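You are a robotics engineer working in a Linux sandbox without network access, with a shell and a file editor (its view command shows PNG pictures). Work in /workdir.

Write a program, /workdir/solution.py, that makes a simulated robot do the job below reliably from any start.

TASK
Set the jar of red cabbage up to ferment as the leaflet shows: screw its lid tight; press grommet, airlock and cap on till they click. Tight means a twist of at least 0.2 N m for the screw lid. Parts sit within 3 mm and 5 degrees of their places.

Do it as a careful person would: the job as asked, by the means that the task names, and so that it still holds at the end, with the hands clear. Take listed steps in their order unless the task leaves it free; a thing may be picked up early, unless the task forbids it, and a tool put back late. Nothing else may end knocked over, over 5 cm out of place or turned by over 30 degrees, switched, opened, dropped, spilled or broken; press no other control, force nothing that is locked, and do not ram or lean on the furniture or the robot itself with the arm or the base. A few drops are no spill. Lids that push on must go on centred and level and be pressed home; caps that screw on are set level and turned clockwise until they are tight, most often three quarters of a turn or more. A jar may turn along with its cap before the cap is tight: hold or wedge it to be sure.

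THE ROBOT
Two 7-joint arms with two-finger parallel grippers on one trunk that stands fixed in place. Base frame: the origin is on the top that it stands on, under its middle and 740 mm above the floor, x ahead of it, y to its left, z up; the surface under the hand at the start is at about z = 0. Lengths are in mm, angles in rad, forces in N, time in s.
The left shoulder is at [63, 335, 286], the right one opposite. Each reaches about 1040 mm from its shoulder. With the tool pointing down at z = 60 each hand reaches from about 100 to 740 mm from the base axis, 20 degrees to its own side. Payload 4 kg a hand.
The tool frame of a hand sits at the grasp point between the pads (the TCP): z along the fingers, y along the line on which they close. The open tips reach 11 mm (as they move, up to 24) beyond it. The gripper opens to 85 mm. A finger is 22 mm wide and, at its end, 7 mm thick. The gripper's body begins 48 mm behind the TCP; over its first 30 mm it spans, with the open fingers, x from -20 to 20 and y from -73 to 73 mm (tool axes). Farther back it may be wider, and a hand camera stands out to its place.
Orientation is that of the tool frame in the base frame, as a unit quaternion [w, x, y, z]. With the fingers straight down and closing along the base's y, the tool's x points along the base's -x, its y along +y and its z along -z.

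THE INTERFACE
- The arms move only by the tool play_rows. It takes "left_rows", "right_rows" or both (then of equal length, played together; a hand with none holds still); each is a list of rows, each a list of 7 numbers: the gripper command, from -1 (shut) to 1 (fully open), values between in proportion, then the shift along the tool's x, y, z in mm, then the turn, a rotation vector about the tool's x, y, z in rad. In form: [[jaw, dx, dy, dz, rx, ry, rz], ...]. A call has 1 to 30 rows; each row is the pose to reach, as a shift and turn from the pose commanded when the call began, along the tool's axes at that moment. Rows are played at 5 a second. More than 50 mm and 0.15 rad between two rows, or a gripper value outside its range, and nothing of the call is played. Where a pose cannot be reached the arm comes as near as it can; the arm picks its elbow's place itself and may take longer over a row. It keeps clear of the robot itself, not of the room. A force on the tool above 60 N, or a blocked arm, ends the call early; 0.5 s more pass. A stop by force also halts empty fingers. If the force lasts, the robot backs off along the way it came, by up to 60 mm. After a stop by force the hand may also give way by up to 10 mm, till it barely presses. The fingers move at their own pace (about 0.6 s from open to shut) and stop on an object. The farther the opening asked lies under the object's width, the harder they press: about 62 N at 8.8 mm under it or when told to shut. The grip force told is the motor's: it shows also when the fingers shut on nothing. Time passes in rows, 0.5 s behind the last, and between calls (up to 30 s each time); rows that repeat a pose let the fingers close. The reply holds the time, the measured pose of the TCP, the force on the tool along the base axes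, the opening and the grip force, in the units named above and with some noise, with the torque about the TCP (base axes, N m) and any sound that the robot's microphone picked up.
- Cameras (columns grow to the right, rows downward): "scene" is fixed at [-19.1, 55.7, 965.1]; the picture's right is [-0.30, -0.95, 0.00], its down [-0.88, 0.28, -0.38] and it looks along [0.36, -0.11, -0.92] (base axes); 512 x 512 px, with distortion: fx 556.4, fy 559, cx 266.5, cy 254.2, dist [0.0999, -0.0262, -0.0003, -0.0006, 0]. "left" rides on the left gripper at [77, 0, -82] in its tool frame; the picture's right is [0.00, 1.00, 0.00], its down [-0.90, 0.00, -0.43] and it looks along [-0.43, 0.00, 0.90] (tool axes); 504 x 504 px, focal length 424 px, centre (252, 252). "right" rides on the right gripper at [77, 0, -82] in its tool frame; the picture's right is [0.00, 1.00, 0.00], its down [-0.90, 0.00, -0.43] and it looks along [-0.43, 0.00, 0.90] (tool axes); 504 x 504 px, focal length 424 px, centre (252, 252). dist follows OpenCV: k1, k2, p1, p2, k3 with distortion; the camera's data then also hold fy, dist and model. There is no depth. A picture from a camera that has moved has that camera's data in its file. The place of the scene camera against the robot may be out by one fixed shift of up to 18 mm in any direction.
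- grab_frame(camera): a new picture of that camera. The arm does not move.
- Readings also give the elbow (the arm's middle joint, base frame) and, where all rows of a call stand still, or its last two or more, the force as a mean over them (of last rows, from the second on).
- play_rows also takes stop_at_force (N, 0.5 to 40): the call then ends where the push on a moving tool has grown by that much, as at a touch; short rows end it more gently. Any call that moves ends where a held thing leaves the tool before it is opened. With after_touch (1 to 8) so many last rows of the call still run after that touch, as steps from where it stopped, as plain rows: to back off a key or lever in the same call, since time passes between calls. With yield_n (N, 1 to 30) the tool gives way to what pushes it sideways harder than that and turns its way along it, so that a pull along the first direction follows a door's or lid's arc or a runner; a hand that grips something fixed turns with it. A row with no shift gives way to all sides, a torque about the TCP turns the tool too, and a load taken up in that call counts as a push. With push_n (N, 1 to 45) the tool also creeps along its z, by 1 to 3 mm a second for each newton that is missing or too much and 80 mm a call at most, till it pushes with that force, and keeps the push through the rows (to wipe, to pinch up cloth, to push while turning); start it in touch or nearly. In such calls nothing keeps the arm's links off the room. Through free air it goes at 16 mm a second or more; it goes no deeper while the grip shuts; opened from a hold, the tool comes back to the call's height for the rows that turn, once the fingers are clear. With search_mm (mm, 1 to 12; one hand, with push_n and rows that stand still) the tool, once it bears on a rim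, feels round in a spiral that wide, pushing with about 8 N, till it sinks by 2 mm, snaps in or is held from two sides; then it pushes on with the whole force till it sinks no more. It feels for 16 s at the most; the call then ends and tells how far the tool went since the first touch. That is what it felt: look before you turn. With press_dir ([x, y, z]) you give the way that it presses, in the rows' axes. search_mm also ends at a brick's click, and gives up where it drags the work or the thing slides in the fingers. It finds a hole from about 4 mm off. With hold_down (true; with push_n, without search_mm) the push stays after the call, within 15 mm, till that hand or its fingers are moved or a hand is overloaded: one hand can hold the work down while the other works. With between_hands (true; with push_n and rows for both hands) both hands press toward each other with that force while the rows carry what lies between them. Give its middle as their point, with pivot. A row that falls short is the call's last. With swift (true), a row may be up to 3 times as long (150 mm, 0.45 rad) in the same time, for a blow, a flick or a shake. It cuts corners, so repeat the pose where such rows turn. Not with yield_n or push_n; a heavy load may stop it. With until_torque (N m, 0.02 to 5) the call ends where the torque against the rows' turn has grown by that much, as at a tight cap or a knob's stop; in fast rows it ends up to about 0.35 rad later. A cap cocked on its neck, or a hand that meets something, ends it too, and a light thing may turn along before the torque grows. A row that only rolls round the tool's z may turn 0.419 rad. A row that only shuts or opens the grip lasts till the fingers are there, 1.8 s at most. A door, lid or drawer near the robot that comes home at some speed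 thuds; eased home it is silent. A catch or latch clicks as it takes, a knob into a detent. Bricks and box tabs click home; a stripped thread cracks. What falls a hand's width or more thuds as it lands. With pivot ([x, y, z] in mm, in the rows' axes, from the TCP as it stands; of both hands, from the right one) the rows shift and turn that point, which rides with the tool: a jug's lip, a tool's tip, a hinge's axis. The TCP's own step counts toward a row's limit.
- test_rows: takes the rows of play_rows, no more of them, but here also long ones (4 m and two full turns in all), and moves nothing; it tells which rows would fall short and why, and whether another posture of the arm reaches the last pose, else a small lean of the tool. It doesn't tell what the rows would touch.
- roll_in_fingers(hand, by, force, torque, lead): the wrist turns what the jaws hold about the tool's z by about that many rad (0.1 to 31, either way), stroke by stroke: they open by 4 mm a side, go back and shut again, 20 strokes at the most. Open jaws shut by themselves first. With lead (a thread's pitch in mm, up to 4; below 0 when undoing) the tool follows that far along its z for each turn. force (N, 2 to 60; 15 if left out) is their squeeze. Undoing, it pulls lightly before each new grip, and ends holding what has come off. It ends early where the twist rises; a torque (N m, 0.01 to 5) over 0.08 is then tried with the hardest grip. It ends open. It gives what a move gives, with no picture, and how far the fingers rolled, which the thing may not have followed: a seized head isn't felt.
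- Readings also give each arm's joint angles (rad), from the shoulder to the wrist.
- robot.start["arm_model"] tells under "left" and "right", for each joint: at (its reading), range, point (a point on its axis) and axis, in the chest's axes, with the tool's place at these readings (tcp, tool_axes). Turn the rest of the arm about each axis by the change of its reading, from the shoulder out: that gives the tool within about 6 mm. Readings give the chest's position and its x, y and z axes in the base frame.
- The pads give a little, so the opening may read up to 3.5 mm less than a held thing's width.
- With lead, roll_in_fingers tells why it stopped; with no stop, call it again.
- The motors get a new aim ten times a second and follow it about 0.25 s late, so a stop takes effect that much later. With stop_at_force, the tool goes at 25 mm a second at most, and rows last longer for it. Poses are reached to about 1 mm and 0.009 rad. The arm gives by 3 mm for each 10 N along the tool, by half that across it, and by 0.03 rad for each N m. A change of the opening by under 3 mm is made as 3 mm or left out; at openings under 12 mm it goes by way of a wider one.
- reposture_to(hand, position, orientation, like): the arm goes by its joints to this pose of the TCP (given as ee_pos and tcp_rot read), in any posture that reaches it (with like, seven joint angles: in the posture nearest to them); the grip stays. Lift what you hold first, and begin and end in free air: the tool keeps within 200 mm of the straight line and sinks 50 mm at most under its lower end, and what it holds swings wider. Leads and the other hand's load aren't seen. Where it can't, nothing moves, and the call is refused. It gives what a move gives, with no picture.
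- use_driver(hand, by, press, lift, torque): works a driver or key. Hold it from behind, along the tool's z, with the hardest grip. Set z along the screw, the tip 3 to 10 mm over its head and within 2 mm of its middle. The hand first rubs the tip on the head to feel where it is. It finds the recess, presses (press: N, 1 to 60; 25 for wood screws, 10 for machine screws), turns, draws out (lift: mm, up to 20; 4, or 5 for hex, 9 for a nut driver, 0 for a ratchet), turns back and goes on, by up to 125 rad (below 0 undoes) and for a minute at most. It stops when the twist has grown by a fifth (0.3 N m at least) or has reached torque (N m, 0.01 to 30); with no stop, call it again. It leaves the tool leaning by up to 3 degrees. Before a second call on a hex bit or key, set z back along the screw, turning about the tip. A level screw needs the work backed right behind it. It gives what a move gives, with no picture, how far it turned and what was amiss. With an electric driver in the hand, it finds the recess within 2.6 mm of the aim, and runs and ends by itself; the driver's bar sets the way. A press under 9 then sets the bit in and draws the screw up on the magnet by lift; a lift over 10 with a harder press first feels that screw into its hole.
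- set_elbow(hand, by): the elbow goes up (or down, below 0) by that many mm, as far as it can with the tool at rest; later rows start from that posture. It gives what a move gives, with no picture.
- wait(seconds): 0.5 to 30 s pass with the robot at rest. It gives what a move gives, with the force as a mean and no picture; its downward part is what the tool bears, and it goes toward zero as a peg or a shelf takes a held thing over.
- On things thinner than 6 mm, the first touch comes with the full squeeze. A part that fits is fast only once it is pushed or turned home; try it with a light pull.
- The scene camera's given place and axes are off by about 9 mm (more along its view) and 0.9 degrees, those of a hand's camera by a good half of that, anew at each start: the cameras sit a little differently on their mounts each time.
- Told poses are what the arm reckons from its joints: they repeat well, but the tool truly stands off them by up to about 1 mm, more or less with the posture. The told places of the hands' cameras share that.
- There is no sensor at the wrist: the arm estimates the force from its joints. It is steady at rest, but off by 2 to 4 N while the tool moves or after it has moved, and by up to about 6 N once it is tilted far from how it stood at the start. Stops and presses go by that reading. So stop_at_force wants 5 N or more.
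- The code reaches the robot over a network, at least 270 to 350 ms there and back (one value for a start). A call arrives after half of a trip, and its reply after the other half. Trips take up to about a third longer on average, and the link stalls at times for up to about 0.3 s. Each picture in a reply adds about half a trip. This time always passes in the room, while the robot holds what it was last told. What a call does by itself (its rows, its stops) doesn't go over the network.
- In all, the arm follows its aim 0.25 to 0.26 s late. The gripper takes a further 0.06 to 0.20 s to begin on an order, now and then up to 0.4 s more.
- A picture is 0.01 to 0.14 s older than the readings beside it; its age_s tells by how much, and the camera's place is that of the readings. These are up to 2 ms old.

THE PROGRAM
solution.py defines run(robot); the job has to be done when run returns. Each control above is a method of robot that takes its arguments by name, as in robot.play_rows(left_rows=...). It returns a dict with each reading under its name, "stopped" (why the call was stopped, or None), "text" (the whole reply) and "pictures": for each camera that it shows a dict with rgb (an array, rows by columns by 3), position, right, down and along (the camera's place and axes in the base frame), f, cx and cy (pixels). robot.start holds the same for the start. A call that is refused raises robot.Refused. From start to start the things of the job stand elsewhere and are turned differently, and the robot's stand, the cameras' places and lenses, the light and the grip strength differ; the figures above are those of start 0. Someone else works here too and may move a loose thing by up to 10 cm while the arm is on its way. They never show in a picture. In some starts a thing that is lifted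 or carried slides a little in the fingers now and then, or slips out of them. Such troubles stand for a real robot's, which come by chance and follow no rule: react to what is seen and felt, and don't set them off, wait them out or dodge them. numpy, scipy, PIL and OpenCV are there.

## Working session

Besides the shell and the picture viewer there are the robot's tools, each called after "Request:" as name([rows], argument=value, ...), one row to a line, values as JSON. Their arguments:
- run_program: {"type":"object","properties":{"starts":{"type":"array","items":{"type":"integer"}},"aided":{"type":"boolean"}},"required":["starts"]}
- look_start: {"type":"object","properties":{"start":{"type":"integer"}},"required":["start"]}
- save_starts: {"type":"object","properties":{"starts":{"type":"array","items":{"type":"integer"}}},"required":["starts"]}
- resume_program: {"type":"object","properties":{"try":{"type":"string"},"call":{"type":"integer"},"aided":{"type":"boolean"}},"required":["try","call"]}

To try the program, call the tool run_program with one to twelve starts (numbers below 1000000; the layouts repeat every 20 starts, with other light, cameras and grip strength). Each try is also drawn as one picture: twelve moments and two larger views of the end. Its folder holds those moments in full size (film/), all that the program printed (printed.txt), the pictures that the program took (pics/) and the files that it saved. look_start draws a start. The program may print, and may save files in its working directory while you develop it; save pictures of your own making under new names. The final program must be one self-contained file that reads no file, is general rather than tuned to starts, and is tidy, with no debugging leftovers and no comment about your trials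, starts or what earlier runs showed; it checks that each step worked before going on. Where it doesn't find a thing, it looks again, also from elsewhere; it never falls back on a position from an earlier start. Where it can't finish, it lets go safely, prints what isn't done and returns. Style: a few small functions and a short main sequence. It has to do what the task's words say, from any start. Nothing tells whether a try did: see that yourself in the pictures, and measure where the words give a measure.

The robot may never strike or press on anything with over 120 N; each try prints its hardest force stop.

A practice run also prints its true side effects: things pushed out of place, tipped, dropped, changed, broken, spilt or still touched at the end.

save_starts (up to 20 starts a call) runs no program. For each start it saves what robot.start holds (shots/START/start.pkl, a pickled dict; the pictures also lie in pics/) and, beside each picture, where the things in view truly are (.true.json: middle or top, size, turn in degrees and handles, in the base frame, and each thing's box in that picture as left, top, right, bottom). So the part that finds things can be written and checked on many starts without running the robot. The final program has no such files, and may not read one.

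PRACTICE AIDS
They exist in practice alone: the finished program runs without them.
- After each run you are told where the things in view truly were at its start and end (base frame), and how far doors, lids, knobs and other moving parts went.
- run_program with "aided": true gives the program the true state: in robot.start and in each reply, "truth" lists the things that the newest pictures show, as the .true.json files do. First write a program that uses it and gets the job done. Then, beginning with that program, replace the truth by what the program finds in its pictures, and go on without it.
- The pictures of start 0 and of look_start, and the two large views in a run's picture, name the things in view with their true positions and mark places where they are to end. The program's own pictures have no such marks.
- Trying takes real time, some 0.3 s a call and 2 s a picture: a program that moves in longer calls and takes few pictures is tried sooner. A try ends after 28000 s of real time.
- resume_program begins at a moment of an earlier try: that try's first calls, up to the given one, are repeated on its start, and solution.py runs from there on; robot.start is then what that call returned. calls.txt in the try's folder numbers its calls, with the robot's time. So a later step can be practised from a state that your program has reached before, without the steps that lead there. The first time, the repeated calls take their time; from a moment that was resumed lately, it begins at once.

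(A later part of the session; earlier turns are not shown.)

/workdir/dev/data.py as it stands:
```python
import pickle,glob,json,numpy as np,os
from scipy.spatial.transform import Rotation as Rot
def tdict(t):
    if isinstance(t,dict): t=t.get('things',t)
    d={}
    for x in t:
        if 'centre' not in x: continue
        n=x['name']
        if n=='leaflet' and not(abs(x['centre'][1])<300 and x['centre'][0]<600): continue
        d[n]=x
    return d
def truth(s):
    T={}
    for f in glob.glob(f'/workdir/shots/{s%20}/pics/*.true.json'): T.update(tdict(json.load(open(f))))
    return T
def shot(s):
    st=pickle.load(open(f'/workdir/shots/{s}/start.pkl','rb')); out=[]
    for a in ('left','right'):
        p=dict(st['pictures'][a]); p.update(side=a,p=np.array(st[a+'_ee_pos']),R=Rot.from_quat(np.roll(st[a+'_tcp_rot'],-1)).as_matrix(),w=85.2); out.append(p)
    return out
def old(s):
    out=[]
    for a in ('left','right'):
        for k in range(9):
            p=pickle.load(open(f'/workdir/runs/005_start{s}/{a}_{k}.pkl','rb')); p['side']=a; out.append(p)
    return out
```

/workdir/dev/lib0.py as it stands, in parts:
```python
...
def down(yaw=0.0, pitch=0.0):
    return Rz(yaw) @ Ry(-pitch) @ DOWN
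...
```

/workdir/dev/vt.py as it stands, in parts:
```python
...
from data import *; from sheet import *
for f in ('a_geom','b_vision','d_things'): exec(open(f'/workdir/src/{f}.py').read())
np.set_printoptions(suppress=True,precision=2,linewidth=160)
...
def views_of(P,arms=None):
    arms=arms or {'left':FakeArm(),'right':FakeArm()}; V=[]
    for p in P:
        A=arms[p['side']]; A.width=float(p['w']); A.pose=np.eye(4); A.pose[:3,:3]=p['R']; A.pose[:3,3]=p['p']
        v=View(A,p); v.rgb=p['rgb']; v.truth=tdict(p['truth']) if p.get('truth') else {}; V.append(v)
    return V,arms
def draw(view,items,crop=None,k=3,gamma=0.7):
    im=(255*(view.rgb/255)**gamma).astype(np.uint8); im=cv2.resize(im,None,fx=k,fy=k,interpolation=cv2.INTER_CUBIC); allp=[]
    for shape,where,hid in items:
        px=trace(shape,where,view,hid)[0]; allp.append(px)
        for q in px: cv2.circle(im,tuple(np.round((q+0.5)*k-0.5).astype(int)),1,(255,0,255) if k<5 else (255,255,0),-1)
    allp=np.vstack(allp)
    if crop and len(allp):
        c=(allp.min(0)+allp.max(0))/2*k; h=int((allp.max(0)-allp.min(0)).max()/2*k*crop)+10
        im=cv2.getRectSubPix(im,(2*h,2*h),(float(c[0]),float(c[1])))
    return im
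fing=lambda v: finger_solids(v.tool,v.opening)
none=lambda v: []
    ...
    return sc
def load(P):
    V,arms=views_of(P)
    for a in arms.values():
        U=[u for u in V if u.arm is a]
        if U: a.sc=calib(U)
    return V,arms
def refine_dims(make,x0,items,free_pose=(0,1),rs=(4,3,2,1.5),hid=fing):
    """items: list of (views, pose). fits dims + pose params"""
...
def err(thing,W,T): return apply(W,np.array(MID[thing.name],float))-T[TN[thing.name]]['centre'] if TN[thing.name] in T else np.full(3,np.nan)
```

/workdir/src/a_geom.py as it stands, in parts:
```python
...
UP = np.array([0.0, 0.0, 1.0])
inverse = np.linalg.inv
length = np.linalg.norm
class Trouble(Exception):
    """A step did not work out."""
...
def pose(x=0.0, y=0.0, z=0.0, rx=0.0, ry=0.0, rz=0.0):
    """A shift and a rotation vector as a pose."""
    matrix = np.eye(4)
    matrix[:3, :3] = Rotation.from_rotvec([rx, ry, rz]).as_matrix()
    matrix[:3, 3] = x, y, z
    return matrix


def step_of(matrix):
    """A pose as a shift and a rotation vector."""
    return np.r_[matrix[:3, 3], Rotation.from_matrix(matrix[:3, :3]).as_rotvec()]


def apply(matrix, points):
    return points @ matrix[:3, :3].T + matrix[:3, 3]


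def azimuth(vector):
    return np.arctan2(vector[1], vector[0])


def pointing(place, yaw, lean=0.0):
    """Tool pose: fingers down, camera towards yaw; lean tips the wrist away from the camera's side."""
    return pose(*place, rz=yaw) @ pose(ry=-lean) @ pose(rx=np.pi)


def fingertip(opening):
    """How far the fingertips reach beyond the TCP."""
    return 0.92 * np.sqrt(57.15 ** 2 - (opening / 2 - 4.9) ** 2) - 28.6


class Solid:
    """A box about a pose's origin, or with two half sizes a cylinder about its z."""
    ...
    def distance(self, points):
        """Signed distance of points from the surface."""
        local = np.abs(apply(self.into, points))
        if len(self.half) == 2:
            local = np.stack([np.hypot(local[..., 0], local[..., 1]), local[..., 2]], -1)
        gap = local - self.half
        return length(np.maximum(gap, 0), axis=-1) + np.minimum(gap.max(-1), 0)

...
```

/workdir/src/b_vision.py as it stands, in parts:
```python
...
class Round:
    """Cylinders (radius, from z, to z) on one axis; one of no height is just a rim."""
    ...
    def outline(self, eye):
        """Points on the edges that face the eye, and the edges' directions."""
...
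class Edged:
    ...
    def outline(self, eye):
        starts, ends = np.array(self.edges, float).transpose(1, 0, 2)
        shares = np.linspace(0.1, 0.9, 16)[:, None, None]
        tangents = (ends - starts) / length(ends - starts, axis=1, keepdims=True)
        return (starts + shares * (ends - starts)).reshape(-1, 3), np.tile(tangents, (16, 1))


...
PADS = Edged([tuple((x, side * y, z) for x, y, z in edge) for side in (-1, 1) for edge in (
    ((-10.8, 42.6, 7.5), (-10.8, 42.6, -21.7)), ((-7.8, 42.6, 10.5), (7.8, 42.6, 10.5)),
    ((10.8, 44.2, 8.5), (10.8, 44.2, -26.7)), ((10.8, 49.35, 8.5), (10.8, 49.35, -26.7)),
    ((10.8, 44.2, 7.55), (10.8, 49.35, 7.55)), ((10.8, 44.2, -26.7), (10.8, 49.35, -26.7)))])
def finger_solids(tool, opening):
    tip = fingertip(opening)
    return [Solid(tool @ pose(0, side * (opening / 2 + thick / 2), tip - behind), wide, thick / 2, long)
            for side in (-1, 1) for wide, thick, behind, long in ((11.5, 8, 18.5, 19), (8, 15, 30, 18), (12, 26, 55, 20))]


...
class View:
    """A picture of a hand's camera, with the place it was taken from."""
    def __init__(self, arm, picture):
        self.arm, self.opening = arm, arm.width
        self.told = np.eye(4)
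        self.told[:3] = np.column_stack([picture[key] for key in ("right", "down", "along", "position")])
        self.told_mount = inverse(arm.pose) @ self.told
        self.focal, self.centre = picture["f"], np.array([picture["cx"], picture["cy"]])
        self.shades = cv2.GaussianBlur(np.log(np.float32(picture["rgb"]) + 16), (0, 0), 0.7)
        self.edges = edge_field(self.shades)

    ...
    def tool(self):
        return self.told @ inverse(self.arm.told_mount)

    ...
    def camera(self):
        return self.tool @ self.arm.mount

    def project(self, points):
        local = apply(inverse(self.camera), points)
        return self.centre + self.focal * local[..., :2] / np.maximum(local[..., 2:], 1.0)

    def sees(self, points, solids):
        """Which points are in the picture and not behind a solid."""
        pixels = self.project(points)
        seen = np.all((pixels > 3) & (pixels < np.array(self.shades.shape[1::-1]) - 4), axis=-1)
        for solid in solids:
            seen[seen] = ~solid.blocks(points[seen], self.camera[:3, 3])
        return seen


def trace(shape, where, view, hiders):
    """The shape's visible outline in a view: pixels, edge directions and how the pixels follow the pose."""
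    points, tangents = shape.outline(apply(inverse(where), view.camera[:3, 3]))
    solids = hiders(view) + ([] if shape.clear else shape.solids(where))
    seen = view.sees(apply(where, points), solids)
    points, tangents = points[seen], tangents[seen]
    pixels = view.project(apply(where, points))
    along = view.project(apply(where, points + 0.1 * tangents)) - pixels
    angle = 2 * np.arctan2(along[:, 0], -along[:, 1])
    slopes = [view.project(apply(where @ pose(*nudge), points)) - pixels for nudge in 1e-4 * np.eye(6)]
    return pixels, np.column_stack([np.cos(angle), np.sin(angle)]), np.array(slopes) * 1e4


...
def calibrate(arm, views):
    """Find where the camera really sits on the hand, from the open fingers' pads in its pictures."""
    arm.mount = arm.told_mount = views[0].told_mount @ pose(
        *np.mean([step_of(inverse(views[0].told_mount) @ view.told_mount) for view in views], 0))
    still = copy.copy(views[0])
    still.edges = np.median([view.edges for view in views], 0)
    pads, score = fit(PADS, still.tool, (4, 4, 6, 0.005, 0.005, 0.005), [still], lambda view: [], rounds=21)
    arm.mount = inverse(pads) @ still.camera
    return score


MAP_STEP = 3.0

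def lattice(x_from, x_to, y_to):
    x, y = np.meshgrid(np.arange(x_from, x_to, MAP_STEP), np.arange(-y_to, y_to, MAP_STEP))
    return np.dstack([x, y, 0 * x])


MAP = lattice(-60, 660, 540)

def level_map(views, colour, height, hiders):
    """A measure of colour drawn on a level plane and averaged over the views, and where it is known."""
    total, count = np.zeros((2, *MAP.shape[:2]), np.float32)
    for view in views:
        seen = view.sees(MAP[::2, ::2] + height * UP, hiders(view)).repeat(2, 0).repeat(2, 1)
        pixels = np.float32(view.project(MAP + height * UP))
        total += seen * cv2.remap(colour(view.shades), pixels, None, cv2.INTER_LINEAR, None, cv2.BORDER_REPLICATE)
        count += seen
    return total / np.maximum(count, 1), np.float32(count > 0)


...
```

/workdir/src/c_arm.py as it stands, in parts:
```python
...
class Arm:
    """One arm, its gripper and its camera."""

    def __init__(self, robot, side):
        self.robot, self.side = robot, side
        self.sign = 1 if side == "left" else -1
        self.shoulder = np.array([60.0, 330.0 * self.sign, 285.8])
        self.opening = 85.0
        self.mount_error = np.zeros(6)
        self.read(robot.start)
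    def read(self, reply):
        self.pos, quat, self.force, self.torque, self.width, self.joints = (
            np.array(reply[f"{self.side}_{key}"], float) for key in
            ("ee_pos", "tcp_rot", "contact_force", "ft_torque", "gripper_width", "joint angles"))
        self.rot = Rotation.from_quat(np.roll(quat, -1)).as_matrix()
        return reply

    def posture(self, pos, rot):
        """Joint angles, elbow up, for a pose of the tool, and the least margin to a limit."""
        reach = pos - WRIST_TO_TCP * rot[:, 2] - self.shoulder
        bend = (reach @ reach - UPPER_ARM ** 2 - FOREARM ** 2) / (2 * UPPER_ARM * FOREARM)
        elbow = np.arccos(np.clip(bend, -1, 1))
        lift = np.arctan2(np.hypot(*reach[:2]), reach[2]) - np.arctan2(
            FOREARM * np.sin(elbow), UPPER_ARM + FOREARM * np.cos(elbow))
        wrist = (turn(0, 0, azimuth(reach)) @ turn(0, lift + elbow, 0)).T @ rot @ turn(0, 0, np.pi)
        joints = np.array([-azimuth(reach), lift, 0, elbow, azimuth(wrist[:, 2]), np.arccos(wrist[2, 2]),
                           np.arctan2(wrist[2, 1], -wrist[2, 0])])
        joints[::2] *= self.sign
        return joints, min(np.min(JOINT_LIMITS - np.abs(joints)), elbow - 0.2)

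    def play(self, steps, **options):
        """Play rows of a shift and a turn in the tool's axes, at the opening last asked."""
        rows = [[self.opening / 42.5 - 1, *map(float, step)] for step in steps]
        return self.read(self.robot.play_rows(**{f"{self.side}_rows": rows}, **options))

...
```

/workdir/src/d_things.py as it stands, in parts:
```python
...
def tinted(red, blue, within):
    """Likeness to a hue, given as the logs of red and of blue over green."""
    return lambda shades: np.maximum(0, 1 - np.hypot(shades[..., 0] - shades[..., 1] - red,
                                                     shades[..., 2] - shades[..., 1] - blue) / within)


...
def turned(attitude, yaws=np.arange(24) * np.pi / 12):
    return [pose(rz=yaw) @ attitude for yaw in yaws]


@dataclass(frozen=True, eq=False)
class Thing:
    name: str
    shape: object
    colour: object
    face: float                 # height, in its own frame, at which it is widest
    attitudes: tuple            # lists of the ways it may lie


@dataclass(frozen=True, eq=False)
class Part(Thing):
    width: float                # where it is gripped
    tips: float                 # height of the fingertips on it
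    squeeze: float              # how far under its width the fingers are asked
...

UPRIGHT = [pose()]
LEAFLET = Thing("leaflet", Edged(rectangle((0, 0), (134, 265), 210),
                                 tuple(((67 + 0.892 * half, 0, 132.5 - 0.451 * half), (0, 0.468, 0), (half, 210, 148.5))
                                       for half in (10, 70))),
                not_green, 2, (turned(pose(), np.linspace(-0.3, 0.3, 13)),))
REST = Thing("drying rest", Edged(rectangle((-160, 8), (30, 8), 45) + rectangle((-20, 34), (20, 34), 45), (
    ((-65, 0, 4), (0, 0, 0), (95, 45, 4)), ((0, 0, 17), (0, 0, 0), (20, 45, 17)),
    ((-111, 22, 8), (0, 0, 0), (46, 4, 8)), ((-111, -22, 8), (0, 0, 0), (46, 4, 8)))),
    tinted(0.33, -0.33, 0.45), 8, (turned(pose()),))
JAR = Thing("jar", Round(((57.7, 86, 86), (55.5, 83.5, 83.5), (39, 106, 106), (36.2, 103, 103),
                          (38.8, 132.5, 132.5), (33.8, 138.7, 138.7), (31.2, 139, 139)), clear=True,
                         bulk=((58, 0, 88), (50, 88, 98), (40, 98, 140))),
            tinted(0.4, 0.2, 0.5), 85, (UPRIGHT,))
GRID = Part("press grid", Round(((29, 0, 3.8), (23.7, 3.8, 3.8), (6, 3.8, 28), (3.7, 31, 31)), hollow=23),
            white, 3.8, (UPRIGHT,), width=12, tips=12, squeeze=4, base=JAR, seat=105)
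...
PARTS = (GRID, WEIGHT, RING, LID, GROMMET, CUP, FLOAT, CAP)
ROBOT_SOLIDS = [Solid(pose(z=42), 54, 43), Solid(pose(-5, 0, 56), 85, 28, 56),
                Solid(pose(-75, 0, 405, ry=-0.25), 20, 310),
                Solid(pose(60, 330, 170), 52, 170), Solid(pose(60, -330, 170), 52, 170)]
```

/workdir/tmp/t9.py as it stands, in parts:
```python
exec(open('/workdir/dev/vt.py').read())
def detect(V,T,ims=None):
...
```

```bash
cd /workdir && cp -r src tmp/src_old && python - <<'EOF'
import re
a=open('src/a_geom.py').read()
a=a.replace('''def azimuth(vector):''','''def raised(matrix, by):
    return pose(z=by) @ matrix


def tilt(matrix):
    """Angle between a pose's z and the vertical, up or down."""
    return np.arccos(min(1.0, abs(matrix[2, 2])))


def azimuth(vector):''')
open('src/a_geom.py','w').write(a)
b=open('src/b_vision.py').read()
b=b.replace('''        self.arm, self.opening = arm, arm.width
''','''        self.arm, self.fingers = arm, finger_solids(arm.pose, arm.width)
''')
b=b.replace('''        """Which points are in the picture and not behind a solid."""''','''        """Which points are in the picture and behind neither a finger nor a solid."""''')
b=b.replace('''        for solid in solids:
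            seen[seen]''','''        for solid in self.fingers + solids:
            seen[seen]''')
i=b.index('def trace('); j=b.index('MAP_STEP = ')
b=b[:i]+'''def trace(shape, where, frame, view, hiders):
    """A shape's visible outline in a view: pixels, edge directions and how the pixels follow a frame's moves."""
    points, tangents = shape.outline(apply(inverse(where), view.camera[:3, 3]))
    seen = view.sees(apply(where, points), hiders + ([] if shape.clear else shape.solids(where)))
    points, tangents = apply(where, points[seen]), tangents[seen] @ where[:3, :3].T
    pixels = view.project(points)
    along = view.project(points + 0.1 * tangents) - pixels
    angle = 2 * np.arctan2(along[:, 0], -along[:, 1])
    slopes = [view.project(apply(moved(frame, nudge), points)) - pixels for nudge in 1e-4 * np.eye(6)]
    return pixels, np.column_stack([np.cos(angle), np.sin(angle)]), np.array(slopes) * 1e4


def moved(frame, step):
    """The motion that a shift along a frame's axes and a turn round them make."""
    return frame @ pose(*step) @ inverse(frame)


def fit(shape, where, frame, spread, views, hiders, rounds=12):
    """Move a shape, within about spread along and round a frame's axes, till its outline lies on edges.

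    Gives its pose and the share of the outline that is borne out.
    """
    dice, spread = np.random.default_rng(0), np.array(spread, float)
    mean, scatter = np.zeros(6), np.diag(spread)
    for count in range(rounds):
        if count % 3 == 0:
            origin, traces = mean, [trace(shape, moved(frame, mean) @ where, frame, view, hiders) for view in views]
        total = sum(len(pixels) for pixels, _, _ in traces)
        if total < 20:
            return where, 0.0
        offsets = dice.normal(size=(1500 if count < 2 else 300, 6)) @ scatter
        scores = np.zeros(len(offsets))
        for view, (pixels, directions, slopes) in zip(views, traces):
            if len(pixels):
                moves = np.tensordot(offsets, slopes, 1)
                blur = float(np.clip(0.15 * moves.std(), 0.01, 3.0))
                spots = np.float32(pixels + moves + np.tensordot(mean - origin, slopes, 1))
                found = cv2.remap(cv2.GaussianBlur(view.edges, (0, 0), blur), spots, None, cv2.INTER_LINEAR)
                scores += np.einsum("kni,ni->k", found, directions) * np.hypot(1, blur) / (total + 15)
        stray = np.sum(((mean + offsets) / (spread + 1e-9)) ** 2, axis=1)
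        best = offsets[np.argsort(0.002 * stray - scores)[:20]]
        mean = mean + best.mean(0)
        scatter = np.linalg.qr(np.vstack([(best - best.mean(0)) / np.sqrt(20), 0.3 * scatter]))[1]
    return moved(frame, mean) @ where, float(scores.max())


def calibrate(arm, views):
    """Find where the camera really sits on the hand, from the open fingers' pads in its pictures."""
    arm.mount = arm.told_mount = views[0].told_mount @ pose(
        *np.mean([step_of(inverse(views[0].told_mount) @ view.told_mount) for view in views], 0))
    still = copy.copy(views[0])
    still.edges, still.fingers = np.median([view.edges for view in views], 0), []
    pads, score = fit(PADS, still.tool, still.tool, (4, 4, 6, 0.005, 0.005, 0.005), [still], [], rounds=21)
    arm.mount = inverse(pads) @ still.camera
    return score


'''+b[j:]
b=b.replace("hiders(view)).repeat","hiders).repeat").replace("MAP = lattice(-60, 660, 540)","MAP = lattice(-60, 660, 504)")
open('src/b_vision.py','w').write(b)

d=open('src/d_things.py').read()
i=d.index('@dataclass(frozen=True, eq=False)\nclass Part'); j=d.index('UPRIGHT = ')
d=d[:i]+'''@dataclass(frozen=True, eq=False)
class Part(Thing):
    width: float                # where it is gripped
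    squeeze: float              # how far under that width the fingers are asked
    pinches: tuple              # points (y, z) at which to grip it, the best first
    base: Thing                 # what it is centred on
    seat: float                 # its height over the table once home
    leans: tuple = (0.0, -0.25, 0.25)
    proud: float = 0.0          # how much higher it may be let go
    press: float = None         # opening of the fingers that press it home


'''+d[j:]
i=d.index('GRID = Part'); j=d.index('PARTS = ')
d=d[:i]+'''WIDE_LEANS = (0.0, -0.25, 0.25, -0.5, 0.5)
GRID = Part("press grid", Round(((29, 0, 3.8), (23.7, 3.8, 3.8), (6, 3.8, 28), (3.7, 31, 31)), hollow=23),
            white, 3.8, (UPRIGHT,), width=12, squeeze=4, pinches=((0, 19),), base=JAR, seat=105)
WEIGHT = Part("weight", Round(((27.8, 0, 11), (11.7, 11, 25), (6.5, 25, 25))),
              tinted(-0.35, 0.38, 0.4), 11, (UPRIGHT,), width=24, squeeze=5, pinches=((0, 20.5),), base=GRID, seat=109)
RING = Part("sealing ring", Round(((38.3, 0, 6.4), (33.9, 6.4, 6.4)), hollow=33),
            tinted(0.78, -0.25, 0.45), 6.4, ([pose(z=16)], UPRIGHT), width=5, squeeze=5, pinches=((36, 8),),
            base=JAR, seat=134, leans=(0.0,), proud=5)
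LID = Part("screw lid", Round(((42.4, 0, 24), (20, 24, 44), (8.2, 44, 44))),
           tinted(-0.52, -0.35, 0.35), 24, (UPRIGHT,), width=40, squeeze=10, pinches=((0, 34),),
           base=RING, seat=120, proud=7)
GROMMET = Part("grommet", Round(((12.9, 7.5, 18), (5, 18, 18))),
               black, 18, ([pose(z=27)],), width=26, squeeze=6, pinches=((0, 15.5),),
               base=LID, seat=157, proud=3, press=0)
CUP = Part("airlock cup", Round(((18, 23, 71), (14.8, 71, 71), (16, 21, 21), (4.7, 1.5, 21))),
           white, 45, (turned(pose(z=18, ry=np.pi / 2)),), width=36, squeeze=4, pinches=((0, 42), (0, 52), (0, 24)),
           base=GROMMET, seat=154, leans=(-0.8, -0.6, -1.0, -1.25, -np.pi / 2), proud=8, press=22)
FLOAT = Part("float", Round(((10.9, 0, 34),)),
             tinted(0.53, -0.85, 0.4), 30, (UPRIGHT,), width=22, squeeze=4, pinches=((0, 31),),
             base=CUP, seat=185, leans=WIDE_LEANS, proud=20)
CAP = Part("airlock cap", Round(((21.5, 0, 15),)),
           tinted(0.17, -1.1, 0.55), 15, (UPRIGHT,), width=43, squeeze=4, pinches=((0, 10),),
           base=CUP, seat=213, leans=WIDE_LEANS, proud=5, press=12)
'''+d[j:]
open('src/d_things.py','w').write(d)
EOF
git init -q . 2>/dev/null; rm -rf .git
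mv src/c_arm.py tmp/c_arm_old.py; mv src/d_things.py src/c_things.py
cat > src/d_arm.py <<'EOF'

# ---------------------------------------------------------------- the arms

UPPER_ARM, FOREARM, WRIST_TO_TCP = 420.8, 314.4, 309.5
JOINT_LIMITS = np.array([3.05, 2.2, 3.05, 2.53, 3.05, 2.04, 3.05])
TRAVEL_HEIGHT = 340.0


class Arm:
    """One arm, its gripper and its camera."""

    def __init__(self, robot, side):
        self.robot, self.side = robot, side
        self.sign = 1 if side == "left" else -1
        self.shoulder = np.array([60.0, 330.0 * self.sign, 285.8])
        self.opening = 85.0         # as last asked
        self.load = None            # pose of the held part in the tool's frame
        self.clicks = 0
        self.read(robot.start)

    def read(self, reply):
        place, quat, self.force, self.torque, self.width = (
            np.array(reply[f"{self.side}_{key}"], float) for key in
            ("ee_pos", "tcp_rot", "contact_force", "ft_torque", "gripper_width"))
        self.pose = pose(*place, *Rotation.from_quat(np.roll(quat, -1)).as_rotvec())
        self.clicks += "snap" in str(reply.get("heard"))
        return reply

    def holds(self):
        return self.width > self.opening + 1.2

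    def posture(self, tool):
        """Joint angles, elbow up, for a pose of the tool, and the least margin to a limit."""
        reach = apply(tool, -WRIST_TO_TCP * UP) - self.shoulder
        bend = (reach @ reach - UPPER_ARM ** 2 - FOREARM ** 2) / (2 * UPPER_ARM * FOREARM)
        elbow = np.arccos(np.clip(bend, -1, 1))
        lift = np.arctan2(length(reach[:2]), reach[2]) - np.arctan2(
            FOREARM * np.sin(elbow), UPPER_ARM + FOREARM * np.cos(elbow))
        wrist = pose(ry=-lift - elbow) @ pose(rz=-azimuth(reach)) @ tool
        joints = np.array([-azimuth(reach), lift, 0, elbow, azimuth(wrist[:, 2]), np.arccos(wrist[2, 2]),
                           np.arctan2(-wrist[2, 1], wrist[2, 0])])
        joints[::2] *= self.sign
        return joints, min(*(JOINT_LIMITS - np.abs(joints)), elbow - 0.25, joints[5] - 0.25)

    def above(self, tool):
        """The pose at travelling height over a pose, drawn in where it would be out of reach."""
        high = raised(tool, max(0.0, TRAVEL_HEIGHT - tool[2, 3]))
        reach = apply(high, -WRIST_TO_TCP * UP) - self.shoulder
        high[:2, 3] -= reach[:2] * max(0.0, 1 - np.sqrt(700 ** 2 - reach[2] ** 2) / length(reach[:2]))
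        return high

    def outward(self, place, by=0.0):
        """Fingers down at a place, with the camera on the side away from the shoulder and then turned on."""
        return pointing(place, azimuth(place - self.shoulder) + by)

    def play(self, steps, **options):
        """Play rows of a shift and a turn in the tool's axes; tells why it stopped early, if it did."""
        rows = [[self.opening / 42.5 - 1, *map(float, step)] for step in steps]
        return self.read(self.robot.play_rows(**{f"{self.side}_rows": rows}, **options))["stopped"]

    def grip(self, opening):
        self.opening = opening
        self.play(np.zeros((4, 6)))

    def head_for(self, target, pace, **options):
        step = step_of(inverse(self.pose) @ target)
        count = int(np.ceil(max(length(step[:3]) / pace, length(step[3:]) / 0.12, 1)))
        return self.play([step * min(1, row / count) for row in range(1, min(count + 1, 30) + 1)], **options)

    def glide(self, target):
        """Go straight to a pose through free air."""
        for _ in range(3):
            self.head_for(target, 35.0)
            if length(self.force) > 25:
                raise Trouble("the hand met something")
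            if length((self.pose - target)[:3, 3]) < 1.0:
                return
        if length((self.pose - target)[:3, 3]) > 3.0:
            raise Trouble("the arm fell short")

    def lower(self, height):
        """Go slowly down to a height or a touch; gives how far above the height it ends."""
        for _ in range(2):
            if self.pose[2, 3] > height + 1.0:
                before = self.force[2]
                self.head_for(raised(self.pose, height - self.pose[2, 3]), 3.0, stop_at_force=6)
        return self.pose[2, 3] - height

    def rise(self):
        self.head_for(raised(self.pose, 60), 20.0)
        self.glide(self.above(self.pose))

    def swing(self, target):
        """Go by the joints to a pose at travelling height."""
        if self.pose[2, 3] < TRAVEL_HEIGHT - 5:
            self.glide(self.above(self.pose))
        quat = np.roll(Rotation.from_matrix(target[:3, :3]).as_quat(), 1)
        self.read(self.robot.reposture_to(hand=self.side, position=target[:3, 3].tolist(), orientation=quat.tolist(),
                                          like=self.posture(target)[0].tolist()))

    def park(self):
        place = np.array([280.0, 600.0 * self.sign, 380.0])
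        if length(self.pose[:3, 3] - place) > 10:
            self.swing(self.outward(place))

    def look(self):
        return View(self, self.robot.grab_frame(camera=self.side)["pictures"][self.side])

EOF
cat > src/e_scene.py <<'EOF'

# ---------------------------------------------------------------- keeping track

SEEN = 0.22                     # least share of a thing's outline that counts as seeing it


def middle(thing, where):
    """Level axes at a thing's middle."""
    return pose(*apply(where, thing.face * UP))


def sliding(thing, where, by):
    """The spread of a thing that can only slide and turn on its support."""
    turns = isinstance(thing.shape, Edged) or tilt(where) > 0.5
    return by, by, 0, 0, 0, turns * by / (100 if isinstance(thing.shape, Edged) else 40)


class Scene:
    """Where everything was last seen."""

    def __init__(self, robot):
        self.arms = [Arm(robot, "left"), Arm(robot, "right")]
        self.poses = {}
        self.stack = [JAR]

    def solids(self, *but):
        return ROBOT_SOLIDS + [solid for thing, where in self.poses.items() if thing not in but
                               for solid in thing.shape.solids(where)]

    def hiders(self, thing):
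        return self.solids(*(self.stack if thing in self.stack else [thing]))

    def seat(self, part):
        return pose(*self.poses[part.base][:2, 3], part.seat)

    def put(self, thing, where):
        """Note a thing's pose; what is on the jar moves as one."""
        self.poses[thing] = where
        for other in self.stack * (thing in self.stack):
            self.poses[other][:2, 3] = where[:2, 3]

    def refit(self, thing, view, by):
        """Find a thing within some mm of its last place, or else search for it."""
        where = self.poses[thing]
        where, score = fit(thing.shape, where, middle(thing, where), sliding(thing, where, by), [view],
                           self.hiders(thing))
        if score < SEEN:
            self.survey()
            raise Trouble(f"the {thing.name} was not where it had been")
        self.put(thing, where)

    def search(self, thing, views):
        """Find a thing anywhere on the table."""
        hiders, found = self.hiders(thing), []
        for attitudes in thing.attitudes:
            for where, contrast in likely_poses(thing, attitudes, views, hiders):
                where, score = fit(thing.shape, where, middle(thing, where), sliding(thing, where, 5), views, hiders, 9)
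                found.append((score * contrast * (score > SEEN), where))
        merit, where = max(found, key=lambda pair: pair[0])
        if merit > 0:
            self.put(thing, where)
        return merit > 0

    def make_room(self, arm):
        self.arms[self.arms[0] is arm].park()

    def survey(self, shift=0.0):
        """Look round with both hands and find everything that is not yet on the jar."""
        views = []
        for arm in self.arms:
            self.make_room(arm)
            if arm.load is None:
                arm.grip(85)
            for yaw in np.linspace(-2.6, 2.6, 6):
                arm.swing(arm.outward(np.array([290 - shift, (130 + shift / 2) * arm.sign, TRAVEL_HEIGHT]), yaw))
                views.append(arm.look())
            if not self.poses and calibrate(arm, views[-6:]) < 0.5:
                raise Trouble(f"the {arm.side} camera does not show the fingers")
        loose = [thing for thing in (LEAFLET, JAR, REST) + PARTS if thing not in self.stack[1:]]
        for thing in loose[1:]:
            self.poses.pop(thing, None)
        missing = [thing.name for thing in loose if not self.search(thing, views)]
        if missing:
            raise Trouble("not found: " + ", ".join(missing))

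EOF
sed -i "s/for f in ('a_geom','b_vision','d_things')/for f in ('a_geom','b_vision','c_things','d_arm','e_scene')/" dev/vt.py
python - <<'EOF'
s=open('/workdir/dev/vt.py').read()
i=s.index('fing=lambda'); j=s.index("TN={")
s=s[:i]+'''def load(P):
    V,arms=views_of(P)
    for a in arms.values():
        U=[u for u in V if u.arm is a and u.width>84]
        if U: a.sc=calibrate(a,U[:6])
    return V,arms
'''+s[j:]
s=s.replace("v.rgb=p['rgb'];","v.rgb=p['rgb']; v.width=A.width;").replace("px=trace(shape,where,view,hid)[0]","px=trace(shape,where,where,view,hid)[0]")
open('/workdir/tmp/vt_old.py','w').write(open('/workdir/dev/vt.py').read())
open('/workdir/dev/vt.py','w').write(s)
EOF
cat > tmp/u3.py <<'EOF'
exec(open('/workdir/dev/vt.py').read())
def blank():
    S=Scene.__new__(Scene); S.poses={}; S.stack=[JAR]; return S
_fit=fit; _lp=likely_poses; LOG=[]
def fit(*a,**k):
    r=_fit(*a,**k); LOG.append(r[1]); return r
CON=[]
def likely_poses(*a,**k):
    r=_lp(*a,**k); CON.extend(c for _,c in r); return r
def detect(V,T,verbose=True):
    S=blank()
    for th in (LEAFLET,JAR,REST)+PARTS:
        LOG.clear(); CON.clear(); t0=time.time(); ok=S.search(th,V)
        if verbose: print('%-13s'%th.name,'err',err(th,S.poses[th],T).round(1) if ok else None,np.array(LOG)[:6],np.array(CON)[:6],'%.1fs'%(time.time()-t0))
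    return S
if __name__=='__main__':
    for s,P in [(0,pickle.load(open('runs/018_start0/survey.pkl','rb'))),(9,[p for i,p in enumerate(old(9)) if i%9<6])]:
        V,arms=load(P); S=detect(V,truth(s)); pickle.dump({k.name:v for k,v in S.poses.items()},open(f'tmp/poses{s}.pkl','wb'))
EOF
python tmp/u3.py
```

```text
leaflet       err [-0.2  0.  -0. ] [0.5  0.24 0.41 0.33 0.17 0.37] [0.24 0.24 0.23 0.23 0.22 0.21] 1.7s
jar           err [-1.4 -0.3  0. ] [0.3  0.1  0.12 0.12 0.14 0.1 ] [0.51 0.24 0.21 0.18 0.18 0.17] 5.8s
drying rest   err [-1.4 -2.3  0. ] [0.43 0.26 0.23 0.15 0.19 0.14] [0.64 0.62 0.46 0.42 0.42 0.42] 2.9s
press grid    err [-0.2 -0.  -0.5] [0.46 0.08 0.09 0.04 0.04 0.03] [0.56 0.2  0.15 0.15 0.14 0.13] 2.1s
weight        err [-0.2  0.9 -0.5] [0.5  0.25 0.1  0.11 0.09 0.12] [0.74 0.1  0.08 0.07 0.06 0.03] 1.7s
sealing ring  err [ 0.2 -3.2  0.2] [0.4  0.1  0.03 0.06 0.08 0.04] [0.61 0.08 0.07 0.07 0.07 0.07] 5.0s
screw lid     err [-0.5 -0.7  0. ] [0.55 0.23 0.13 0.24 0.2  0.06] [0.75 0.24 0.19 0.18 0.17 0.17] 2.9s
grommet       err [-1.8 -1.3  0. ] [ 0.44  0.14  0.13  0.06  0.12 -0.06] [0.71 0.38 0.34 0.31 0.29 0.28] 1.6s
airlock cup   err [ 345.5 -431.4    0. ] [0.03 0.31 0.28 0.23 0.02 0.05] [0.51 0.51 0.49 0.48 0.46 0.44] 2.9s
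float         err [-0.8 -0.4  0. ] [ 0.49  0.14  0.14  0.06  0.08 -0.  ] [0.42 0.01 0.   0.   0.   0.  ] 1.9s
airlock cap   err [-0.5 -2.6 -0.5] [0.47 0.15 0.1  0.08 0.04 0.09] [0.64 0.01 0.   0.   0.   0.  ] 1.8s
leaflet       err [2.3 0.5 0. ] [0.42 0.94 0.36 0.71 0.77 0.49] [0.27 0.27 0.25 0.25 0.24 0.23] 1.4s
jar           err [ 0.4 -0.3  0. ] [0.34 0.16 0.22 0.12 0.09 0.08] [0.53 0.22 0.19 0.18 0.17 0.14] 5.7s
drying rest   err [ 1.4 -1.   0. ] [0.27 0.57 0.28 0.22 0.09 0.24] [0.54 0.54 0.49 0.48 0.46 0.44] 2.0s
press grid    err [ 1.5  0.  -0.5] [0.45 0.15 0.1  0.04 0.1  0.14] [0.56 0.28 0.25 0.24 0.21 0.2 ] 1.8s
weight        err [ 0.4  1.2 -0.5] [0.56 0.18 0.18 0.24 0.07 0.01] [0.74 0.11 0.08 0.07 0.04 0.  ] 2.1s
sealing ring  err [0.5 0.3 0.2] [0.49 0.11 0.02 0.05 0.04 0.06] [0.69 0.1  0.08 0.08 0.07 0.07] 4.1s
screw lid     err [0.9 0.6 0. ] [0.66 0.13 0.15 0.18 0.14 0.06] [0.69 0.23 0.21 0.2  0.2  0.11] 3.2s
grommet       err [ 0.3 -0.3  0. ] [0.66 0.12 0.04 0.13 0.11 0.17] [0.71 0.39 0.32 0.28 0.27 0.26] 1.5s
airlock cup   err [ 1.3 -0.7  0. ] [0.35 0.54 0.13 0.12 0.01 0.07] [0.63 0.63 0.56 0.56 0.55 0.54] 2.6s
float         err [1.  0.9 0. ] [0.56 0.2  0.15 0.18 0.07 0.14] [0.53 0.06 0.02 0.01 0.01 0.  ] 1.6s
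airlock cap   err [ 0.8 -1.8 -0.5] [0.67 0.15 0.3  0.15 0.15 0.1 ] [0.72 0.05 0.04 0.02 0.02 0.01] 2.1s
```

```bash
cd /workdir && cat > tmp/u4.py <<'EOF'
exec(open('/workdir/tmp/u3.py').read().split("if __name__")[0])
V,arms=load(pickle.load(open('runs/018_start0/survey.pkl','rb'))); S=blank(); Pz=pickle.load(open('tmp/poses0.pkl','rb'))
for th in (LEAFLET,JAR,REST,GRID,WEIGHT,RING,LID,GROMMET): S.poses[th]=Pz[th.name]
hid=S.hiders(CUP)
m,k=level_map(V,white,17.5,hid)
rgb=np.dstack([level_map(V,lambda s:np.exp(s[...,i])-16,17.5,hid)[0] for i in range(3)])
C=_lp(CUP,CUP.attitudes[0],V,hid,14)
for W,c in C:
    W2,sc=_fit(CUP.shape,W,middle(CUP,W),sliding(CUP,W,5),V,hid,9); print(err(CUP,W,truth(0)).round(),round(c,2),round(sc,2),err(CUP,W2,truth(0)).round())
f=lambda a:np.ascontiguousarray(np.rot90(a,1)[:,::-1])
cv2.imwrite('tmp/m.png',cv2.resize(np.vstack([f(np.uint8(rgb.clip(0,255)))[...,::-1],f(np.dstack([np.uint8(m*255)]*3))]),None,fx=2,fy=2))
EOF
python tmp/u4.py
```

```text
[ 333. -427.    0.] 0.51 0.03 [ 340. -424.    0.]
[ 333. -443.    0.] 0.51 0.31 [ 346. -431.    0.]
[ 1. -1.  0.] 0.49 0.28 [-1. -3.  0.]
[ 17. -17.   0.] 0.48 0.23 [ 15. -17.   0.]
[  21. -673.    0.] 0.46 0.02 [  20. -671.    0.]
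[ 325. -432.    0.] 0.44 0.05 [ 332. -436.    0.]
[  35. -672.    0.] 0.44 0.02 [  36. -675.    0.]
[  13. -678.    0.] 0.43 0.05 [  15. -679.    0.]
[6. 0. 0.] 0.42 0.05 [16.  3.  0.]
[  6. -23.   0.] 0.42 0.08 [ 10. -24.   0.]
[ 325. -435.    0.] 0.42 0.05 [ 333. -437.    0.]
[  24. -673.    0.] 0.42 0.06 [  25. -673.    0.]
[100. 312.   0.] 0.41 0.05 [100. 298.   0.]
[  10. -666.    0.] 0.4 0.01 [  14. -661.    0.]
```

View /workdir/tmp/m.png

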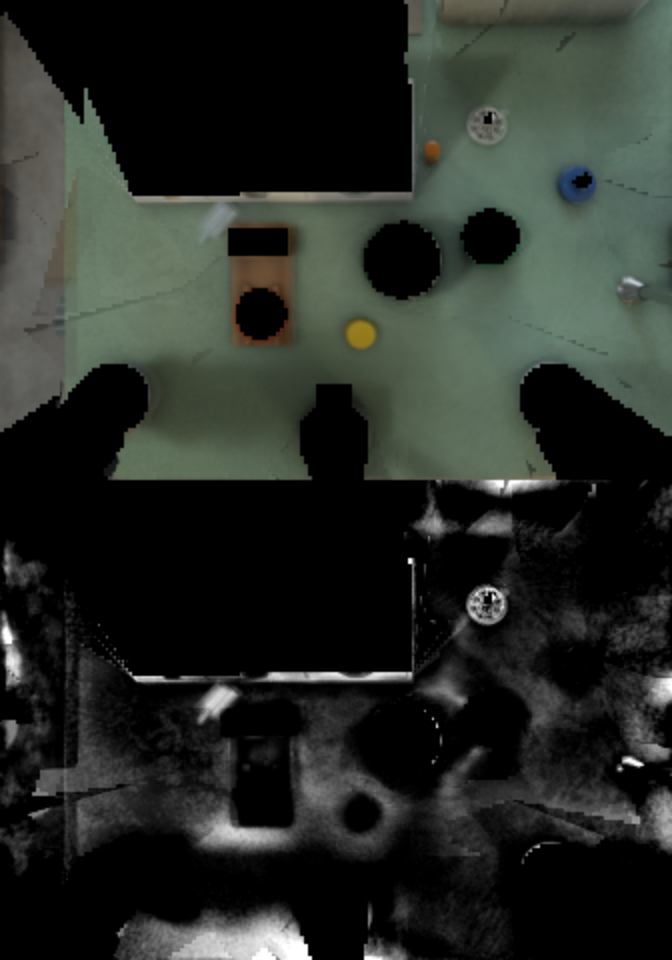

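```bash
cd /workdir && python - <<'EOF'
b=open('src/b_vision.py').read()
b=b.replace("MAP = lattice(-60, 660, 504)","MAP = lattice(-60, 600, 504)")
b=b.replace("np.hypot(1, blur) / (total + 15)","np.hypot(1, blur) / (total + 12 * len(views))")
open('src/b_vision.py','w').write(b)
EOF
cat > src/f_plan.py <<'EOF'

# ---------------------------------------------------------------- choosing how to hold the hand

LOOK_RISE = 90.0
YAWS = np.arange(24) * np.pi / 12


def hand_balls(opening):
    """The hand as balls (x, y, z, radius) in the tool's frame."""
    balls = [(83, 0, -95, 24), (0, 0, -63, 20)] + [(0, 0, z, 46) for z in range(-125, -330, -40)]
    for side in (-1, 1):
        balls += [(55, 28 * side, -150, 22), (0, 25 * side, -63, 20), (0, side * (43 + 0.12 * opening), -63, 20)]
        for behind, radius in ((3.5, 3.5), (12, 3.5), (22, 6.5), (38, 9), (59, 15)):
            balls += [(x * max(0, 11 - radius), side * (opening / 2 + radius), fingertip(opening) - behind, radius)
                      for x in (-1, 0, 1)]
    return np.array(balls)


def surroundings(scene, arm, *but):
    """What a hand has to keep off: the things, the table, the other arm and the neighbours' places."""
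    sides = [where[1, 3] for where in scene.poses.values()]
    return scene.solids(*but) + [
        Solid(pose(z=-50), 2000, 2000, 50), Solid(pose(60, -330 * arm.sign, 400), 60, 400),
        Solid(pose(350, min(sides) - 220, 0), 250, 100, 270), Solid(pose(350, max(sides) + 260, 0), 250, 100, 270),
        Solid(pose(700, 0, 0), 60, 2000, 270)]


def strain(arm, tool, balls, solids):
    """How awkward it is to come down to a pose: joints near their limits, little room, a leaning hand."""
    near, high = raised(tool, LOOK_RISE), arm.above(tool)
    margin = min(arm.posture(stop)[1] for stop in (tool, near, high))
    if margin < 0.04:
        return np.inf
    way = np.vstack([np.linspace(tool[:3, 3], near[:3, 3], 7), np.linspace(near[:3, 3], high[:3, 3], 5)[1:]])
    points = way[:, None] + balls[:, :3] @ tool[:3, :3].T
    rooms = np.array([np.min(solid.distance(points) - balls[:, 3]) for solid in solids])
    return np.sum(np.exp(-rooms / 10) + 2 * np.maximum(0, 1.5 - rooms)) + 0.05 / margin + 0.5 * tilt(tool)


def easiest(arm, where, hold, opening, solids):
    """Of all turns round a part's axis, the best pose for a tool that is to be at hold in the part's frame."""
    balls, tools = hand_balls(opening), [where @ pose(rz=yaw) @ hold for yaw in YAWS]
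    return min(((strain(arm, tool, balls, solids), tool) for tool in tools), key=lambda pair: pair[0])


def holds_on(part):
    """The tool's poses in the part's frame at which it can be gripped, each with a handicap."""
    for rank, (y, z) in enumerate(part.pinches):
        for lean in part.leans:
            yield 0.3 * rank, (pointing((0, y, z + 6 * abs(np.sin(lean))), 0, lean)
                               @ pose(z=6 - fingertip(part.width)))


def plan_grip(scene, part):
    """The arm, the hold and the tool's pose that suit best both where the part lies and where it is to go."""
    options = []
    for arm in scene.arms:
        around, on_jar = surroundings(scene, arm, part), surroundings(scene, arm, part, *scene.stack)
        for handicap, hold in holds_on(part):
            taking, tool = easiest(arm, scene.poses[part], hold, part.width + 14, around)
            if taking < 10:
                setting, _ = easiest(arm, scene.seat(part), hold, part.width + 8, on_jar)
                options.append((handicap + taking + setting, arm, hold, tool))
    cost, *choice = min(options, key=lambda option: option[0], default=[np.inf])
    if cost > 10:
        raise Trouble(f"no room to take the {part.name}")
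    return choice

EOF
cat > tmp/u5.py <<'EOF'
exec(open('/workdir/tmp/u3.py').read().split("if __name__")[0]); exec(open('/workdir/src/f_plan.py').read())
class FR: pass
def true_scene(s,cupyaw=0):
    S=blank(); T=truth(s); r=FR(); r.start=pickle.load(open(f'shots/{s}/start.pkl','rb')); S.arms=[Arm(r,'left'),Arm(r,'right')]
    for th in (LEAFLET,JAR,REST)+PARTS:
        t=T.get(TN[th.name])
        if t is None: continue
        R=pose(rz=np.radians(t['yaw']+90)) if th in(LEAFLET,REST) else pose(rz=cupyaw)@pose(ry=np.pi/2) if th is CUP else pose()
        S.poses[th]=pose(*t['centre'])@R@pose(*-np.array(MID[th.name]))
    return S
def describe(arm,hold,tool):
    return '%s yaw%4.0f lean%5.2f'%(arm.side[0],np.degrees(azimuth(tool[:,0])),np.arctan2(hold[0,2],-hold[2,2]))
_e=easiest
if __name__=='__main__':
  for s in range(20):
    S=true_scene(s); out=[]; t0=time.time()
    for p in PARTS:
        if p not in S.poses: continue
        if p is not CUP:
            try:
                arm,hold,tool=plan_grip(S,p); c=strain(arm,tool,hand_balls(p.width+14),surroundings(S,arm,p)); out.append('%s%+.1f:%.1f'%(arm.side[0],np.arctan2(hold[0,2],-hold[2,2]),c))
            except Trouble: out.append('NONE')
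        S.poses[p]=S.seat(p); S.stack.append(p)
    print(s,' '.join(out),'%.0fs'%(time.time()-t0))
EOF
python tmp/u5.py
```

```text
0 r+0.0:0.4 r-0.2:0.4 r+0.0:1.5 l+0.0:0.3 r+0.0:0.8 l-0.2:2.2 l+0.0:1.2 3s
1 l+0.0:0.4 l+0.0:0.3 r+0.0:1.6 l+0.0:0.2 r+0.0:0.9 r+0.0:0.2 l+0.0:1.3 3s
2 l+0.0:0.4 l+0.0:0.4 r+0.0:1.5 l+0.0:0.2 r+0.0:1.0 r+0.0:0.2 l+0.0:0.9 3s
3 l+0.0:0.4 l+0.0:0.4 r+0.0:1.6 l+0.0:0.2 r+0.0:1.0 r+0.0:0.2 r-0.2:0.9 4s
4 l+0.0:0.4 l+0.0:0.4 r+0.0:1.5 l+0.0:0.2 r+0.0:0.9 r+0.0:0.5 r+0.0:0.7 5s
5 l+0.0:0.4 l+0.0:0.4 r+0.0:1.6 l+0.0:0.2 r+0.0:0.9 r+0.2:0.5 r+0.0:0.7 3s
6 l+0.0:0.6 r+0.0:0.6 r+0.0:1.5 l+0.0:0.2 r+0.0:0.9 r+0.0:0.3 r+0.0:0.7 3s
7 l+0.0:0.4 l+0.0:0.4 r+0.0:1.5 l+0.0:0.2 r+0.0:1.0 r+0.0:0.3 r+0.0:0.7 4s
8 l+0.0:0.5 l+0.2:0.5 r+0.0:1.5 l+0.0:0.2 r+0.0:0.9 r+0.0:0.3 r+0.0:0.6 3s
9 l+0.0:0.4 l+0.0:0.4 r+0.0:1.5 l+0.0:0.2 r+0.0:0.9 r+0.0:0.3 r+0.2:0.8 3s
10 r-0.2:0.5 l+0.0:0.4 r+0.0:1.5 l+0.0:0.2 r+0.0:0.8 r+0.0:0.2 r+0.0:0.7 3s
11 l+0.0:0.5 l+0.0:0.4 r+0.0:1.5 l+0.0:0.2 r+0.0:1.0 l+0.0:0.4 r+0.0:0.7 3s
12 l-0.2:0.7 l+0.0:0.4 r+0.0:1.6 l+0.0:0.2 r+0.0:1.1 r+0.0:0.2 r+0.0:0.6 4s
13 l+0.0:0.5 l+0.0:0.5 r+0.0:1.5 l-0.2:0.3 r+0.0:0.9 r+0.0:0.2 r+0.0:0.7 4s
14 l-0.2:0.6 l+0.0:0.4 r+0.0:1.5 l+0.0:0.2 r+0.0:0.9 r+0.0:0.3 r+0.0:0.7 3s
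15 l+0.0:0.4 l+0.0:0.4 r+0.0:1.5 l+0.0:0.2 r+0.0:0.8 r+0.0:0.3 r+0.0:0.7 4s
16 l+0.0:0.6 l+0.0:0.4 r+0.0:1.5 l+0.0:0.2 r+0.0:0.9 r-0.2:0.3 r+0.0:0.7 4s
17 r-0.2:0.5 l+0.0:0.4 r+0.0:1.5 l+0.0:0.2 r+0.0:1.0 r+0.0:0.3 r+0.0:0.7 4s
18 l+0.0:0.5 l+0.0:0.3 r+0.0:1.5 l+0.0:0.2 r+0.0:0.9 r+0.0:0.2 r+0.0:0.9 4s
19 l+0.0:0.4 l+0.2:0.5 r+0.0:1.5 l+0.0:0.4 l+0.0:1.0 r+0.0:0.7 3s
```

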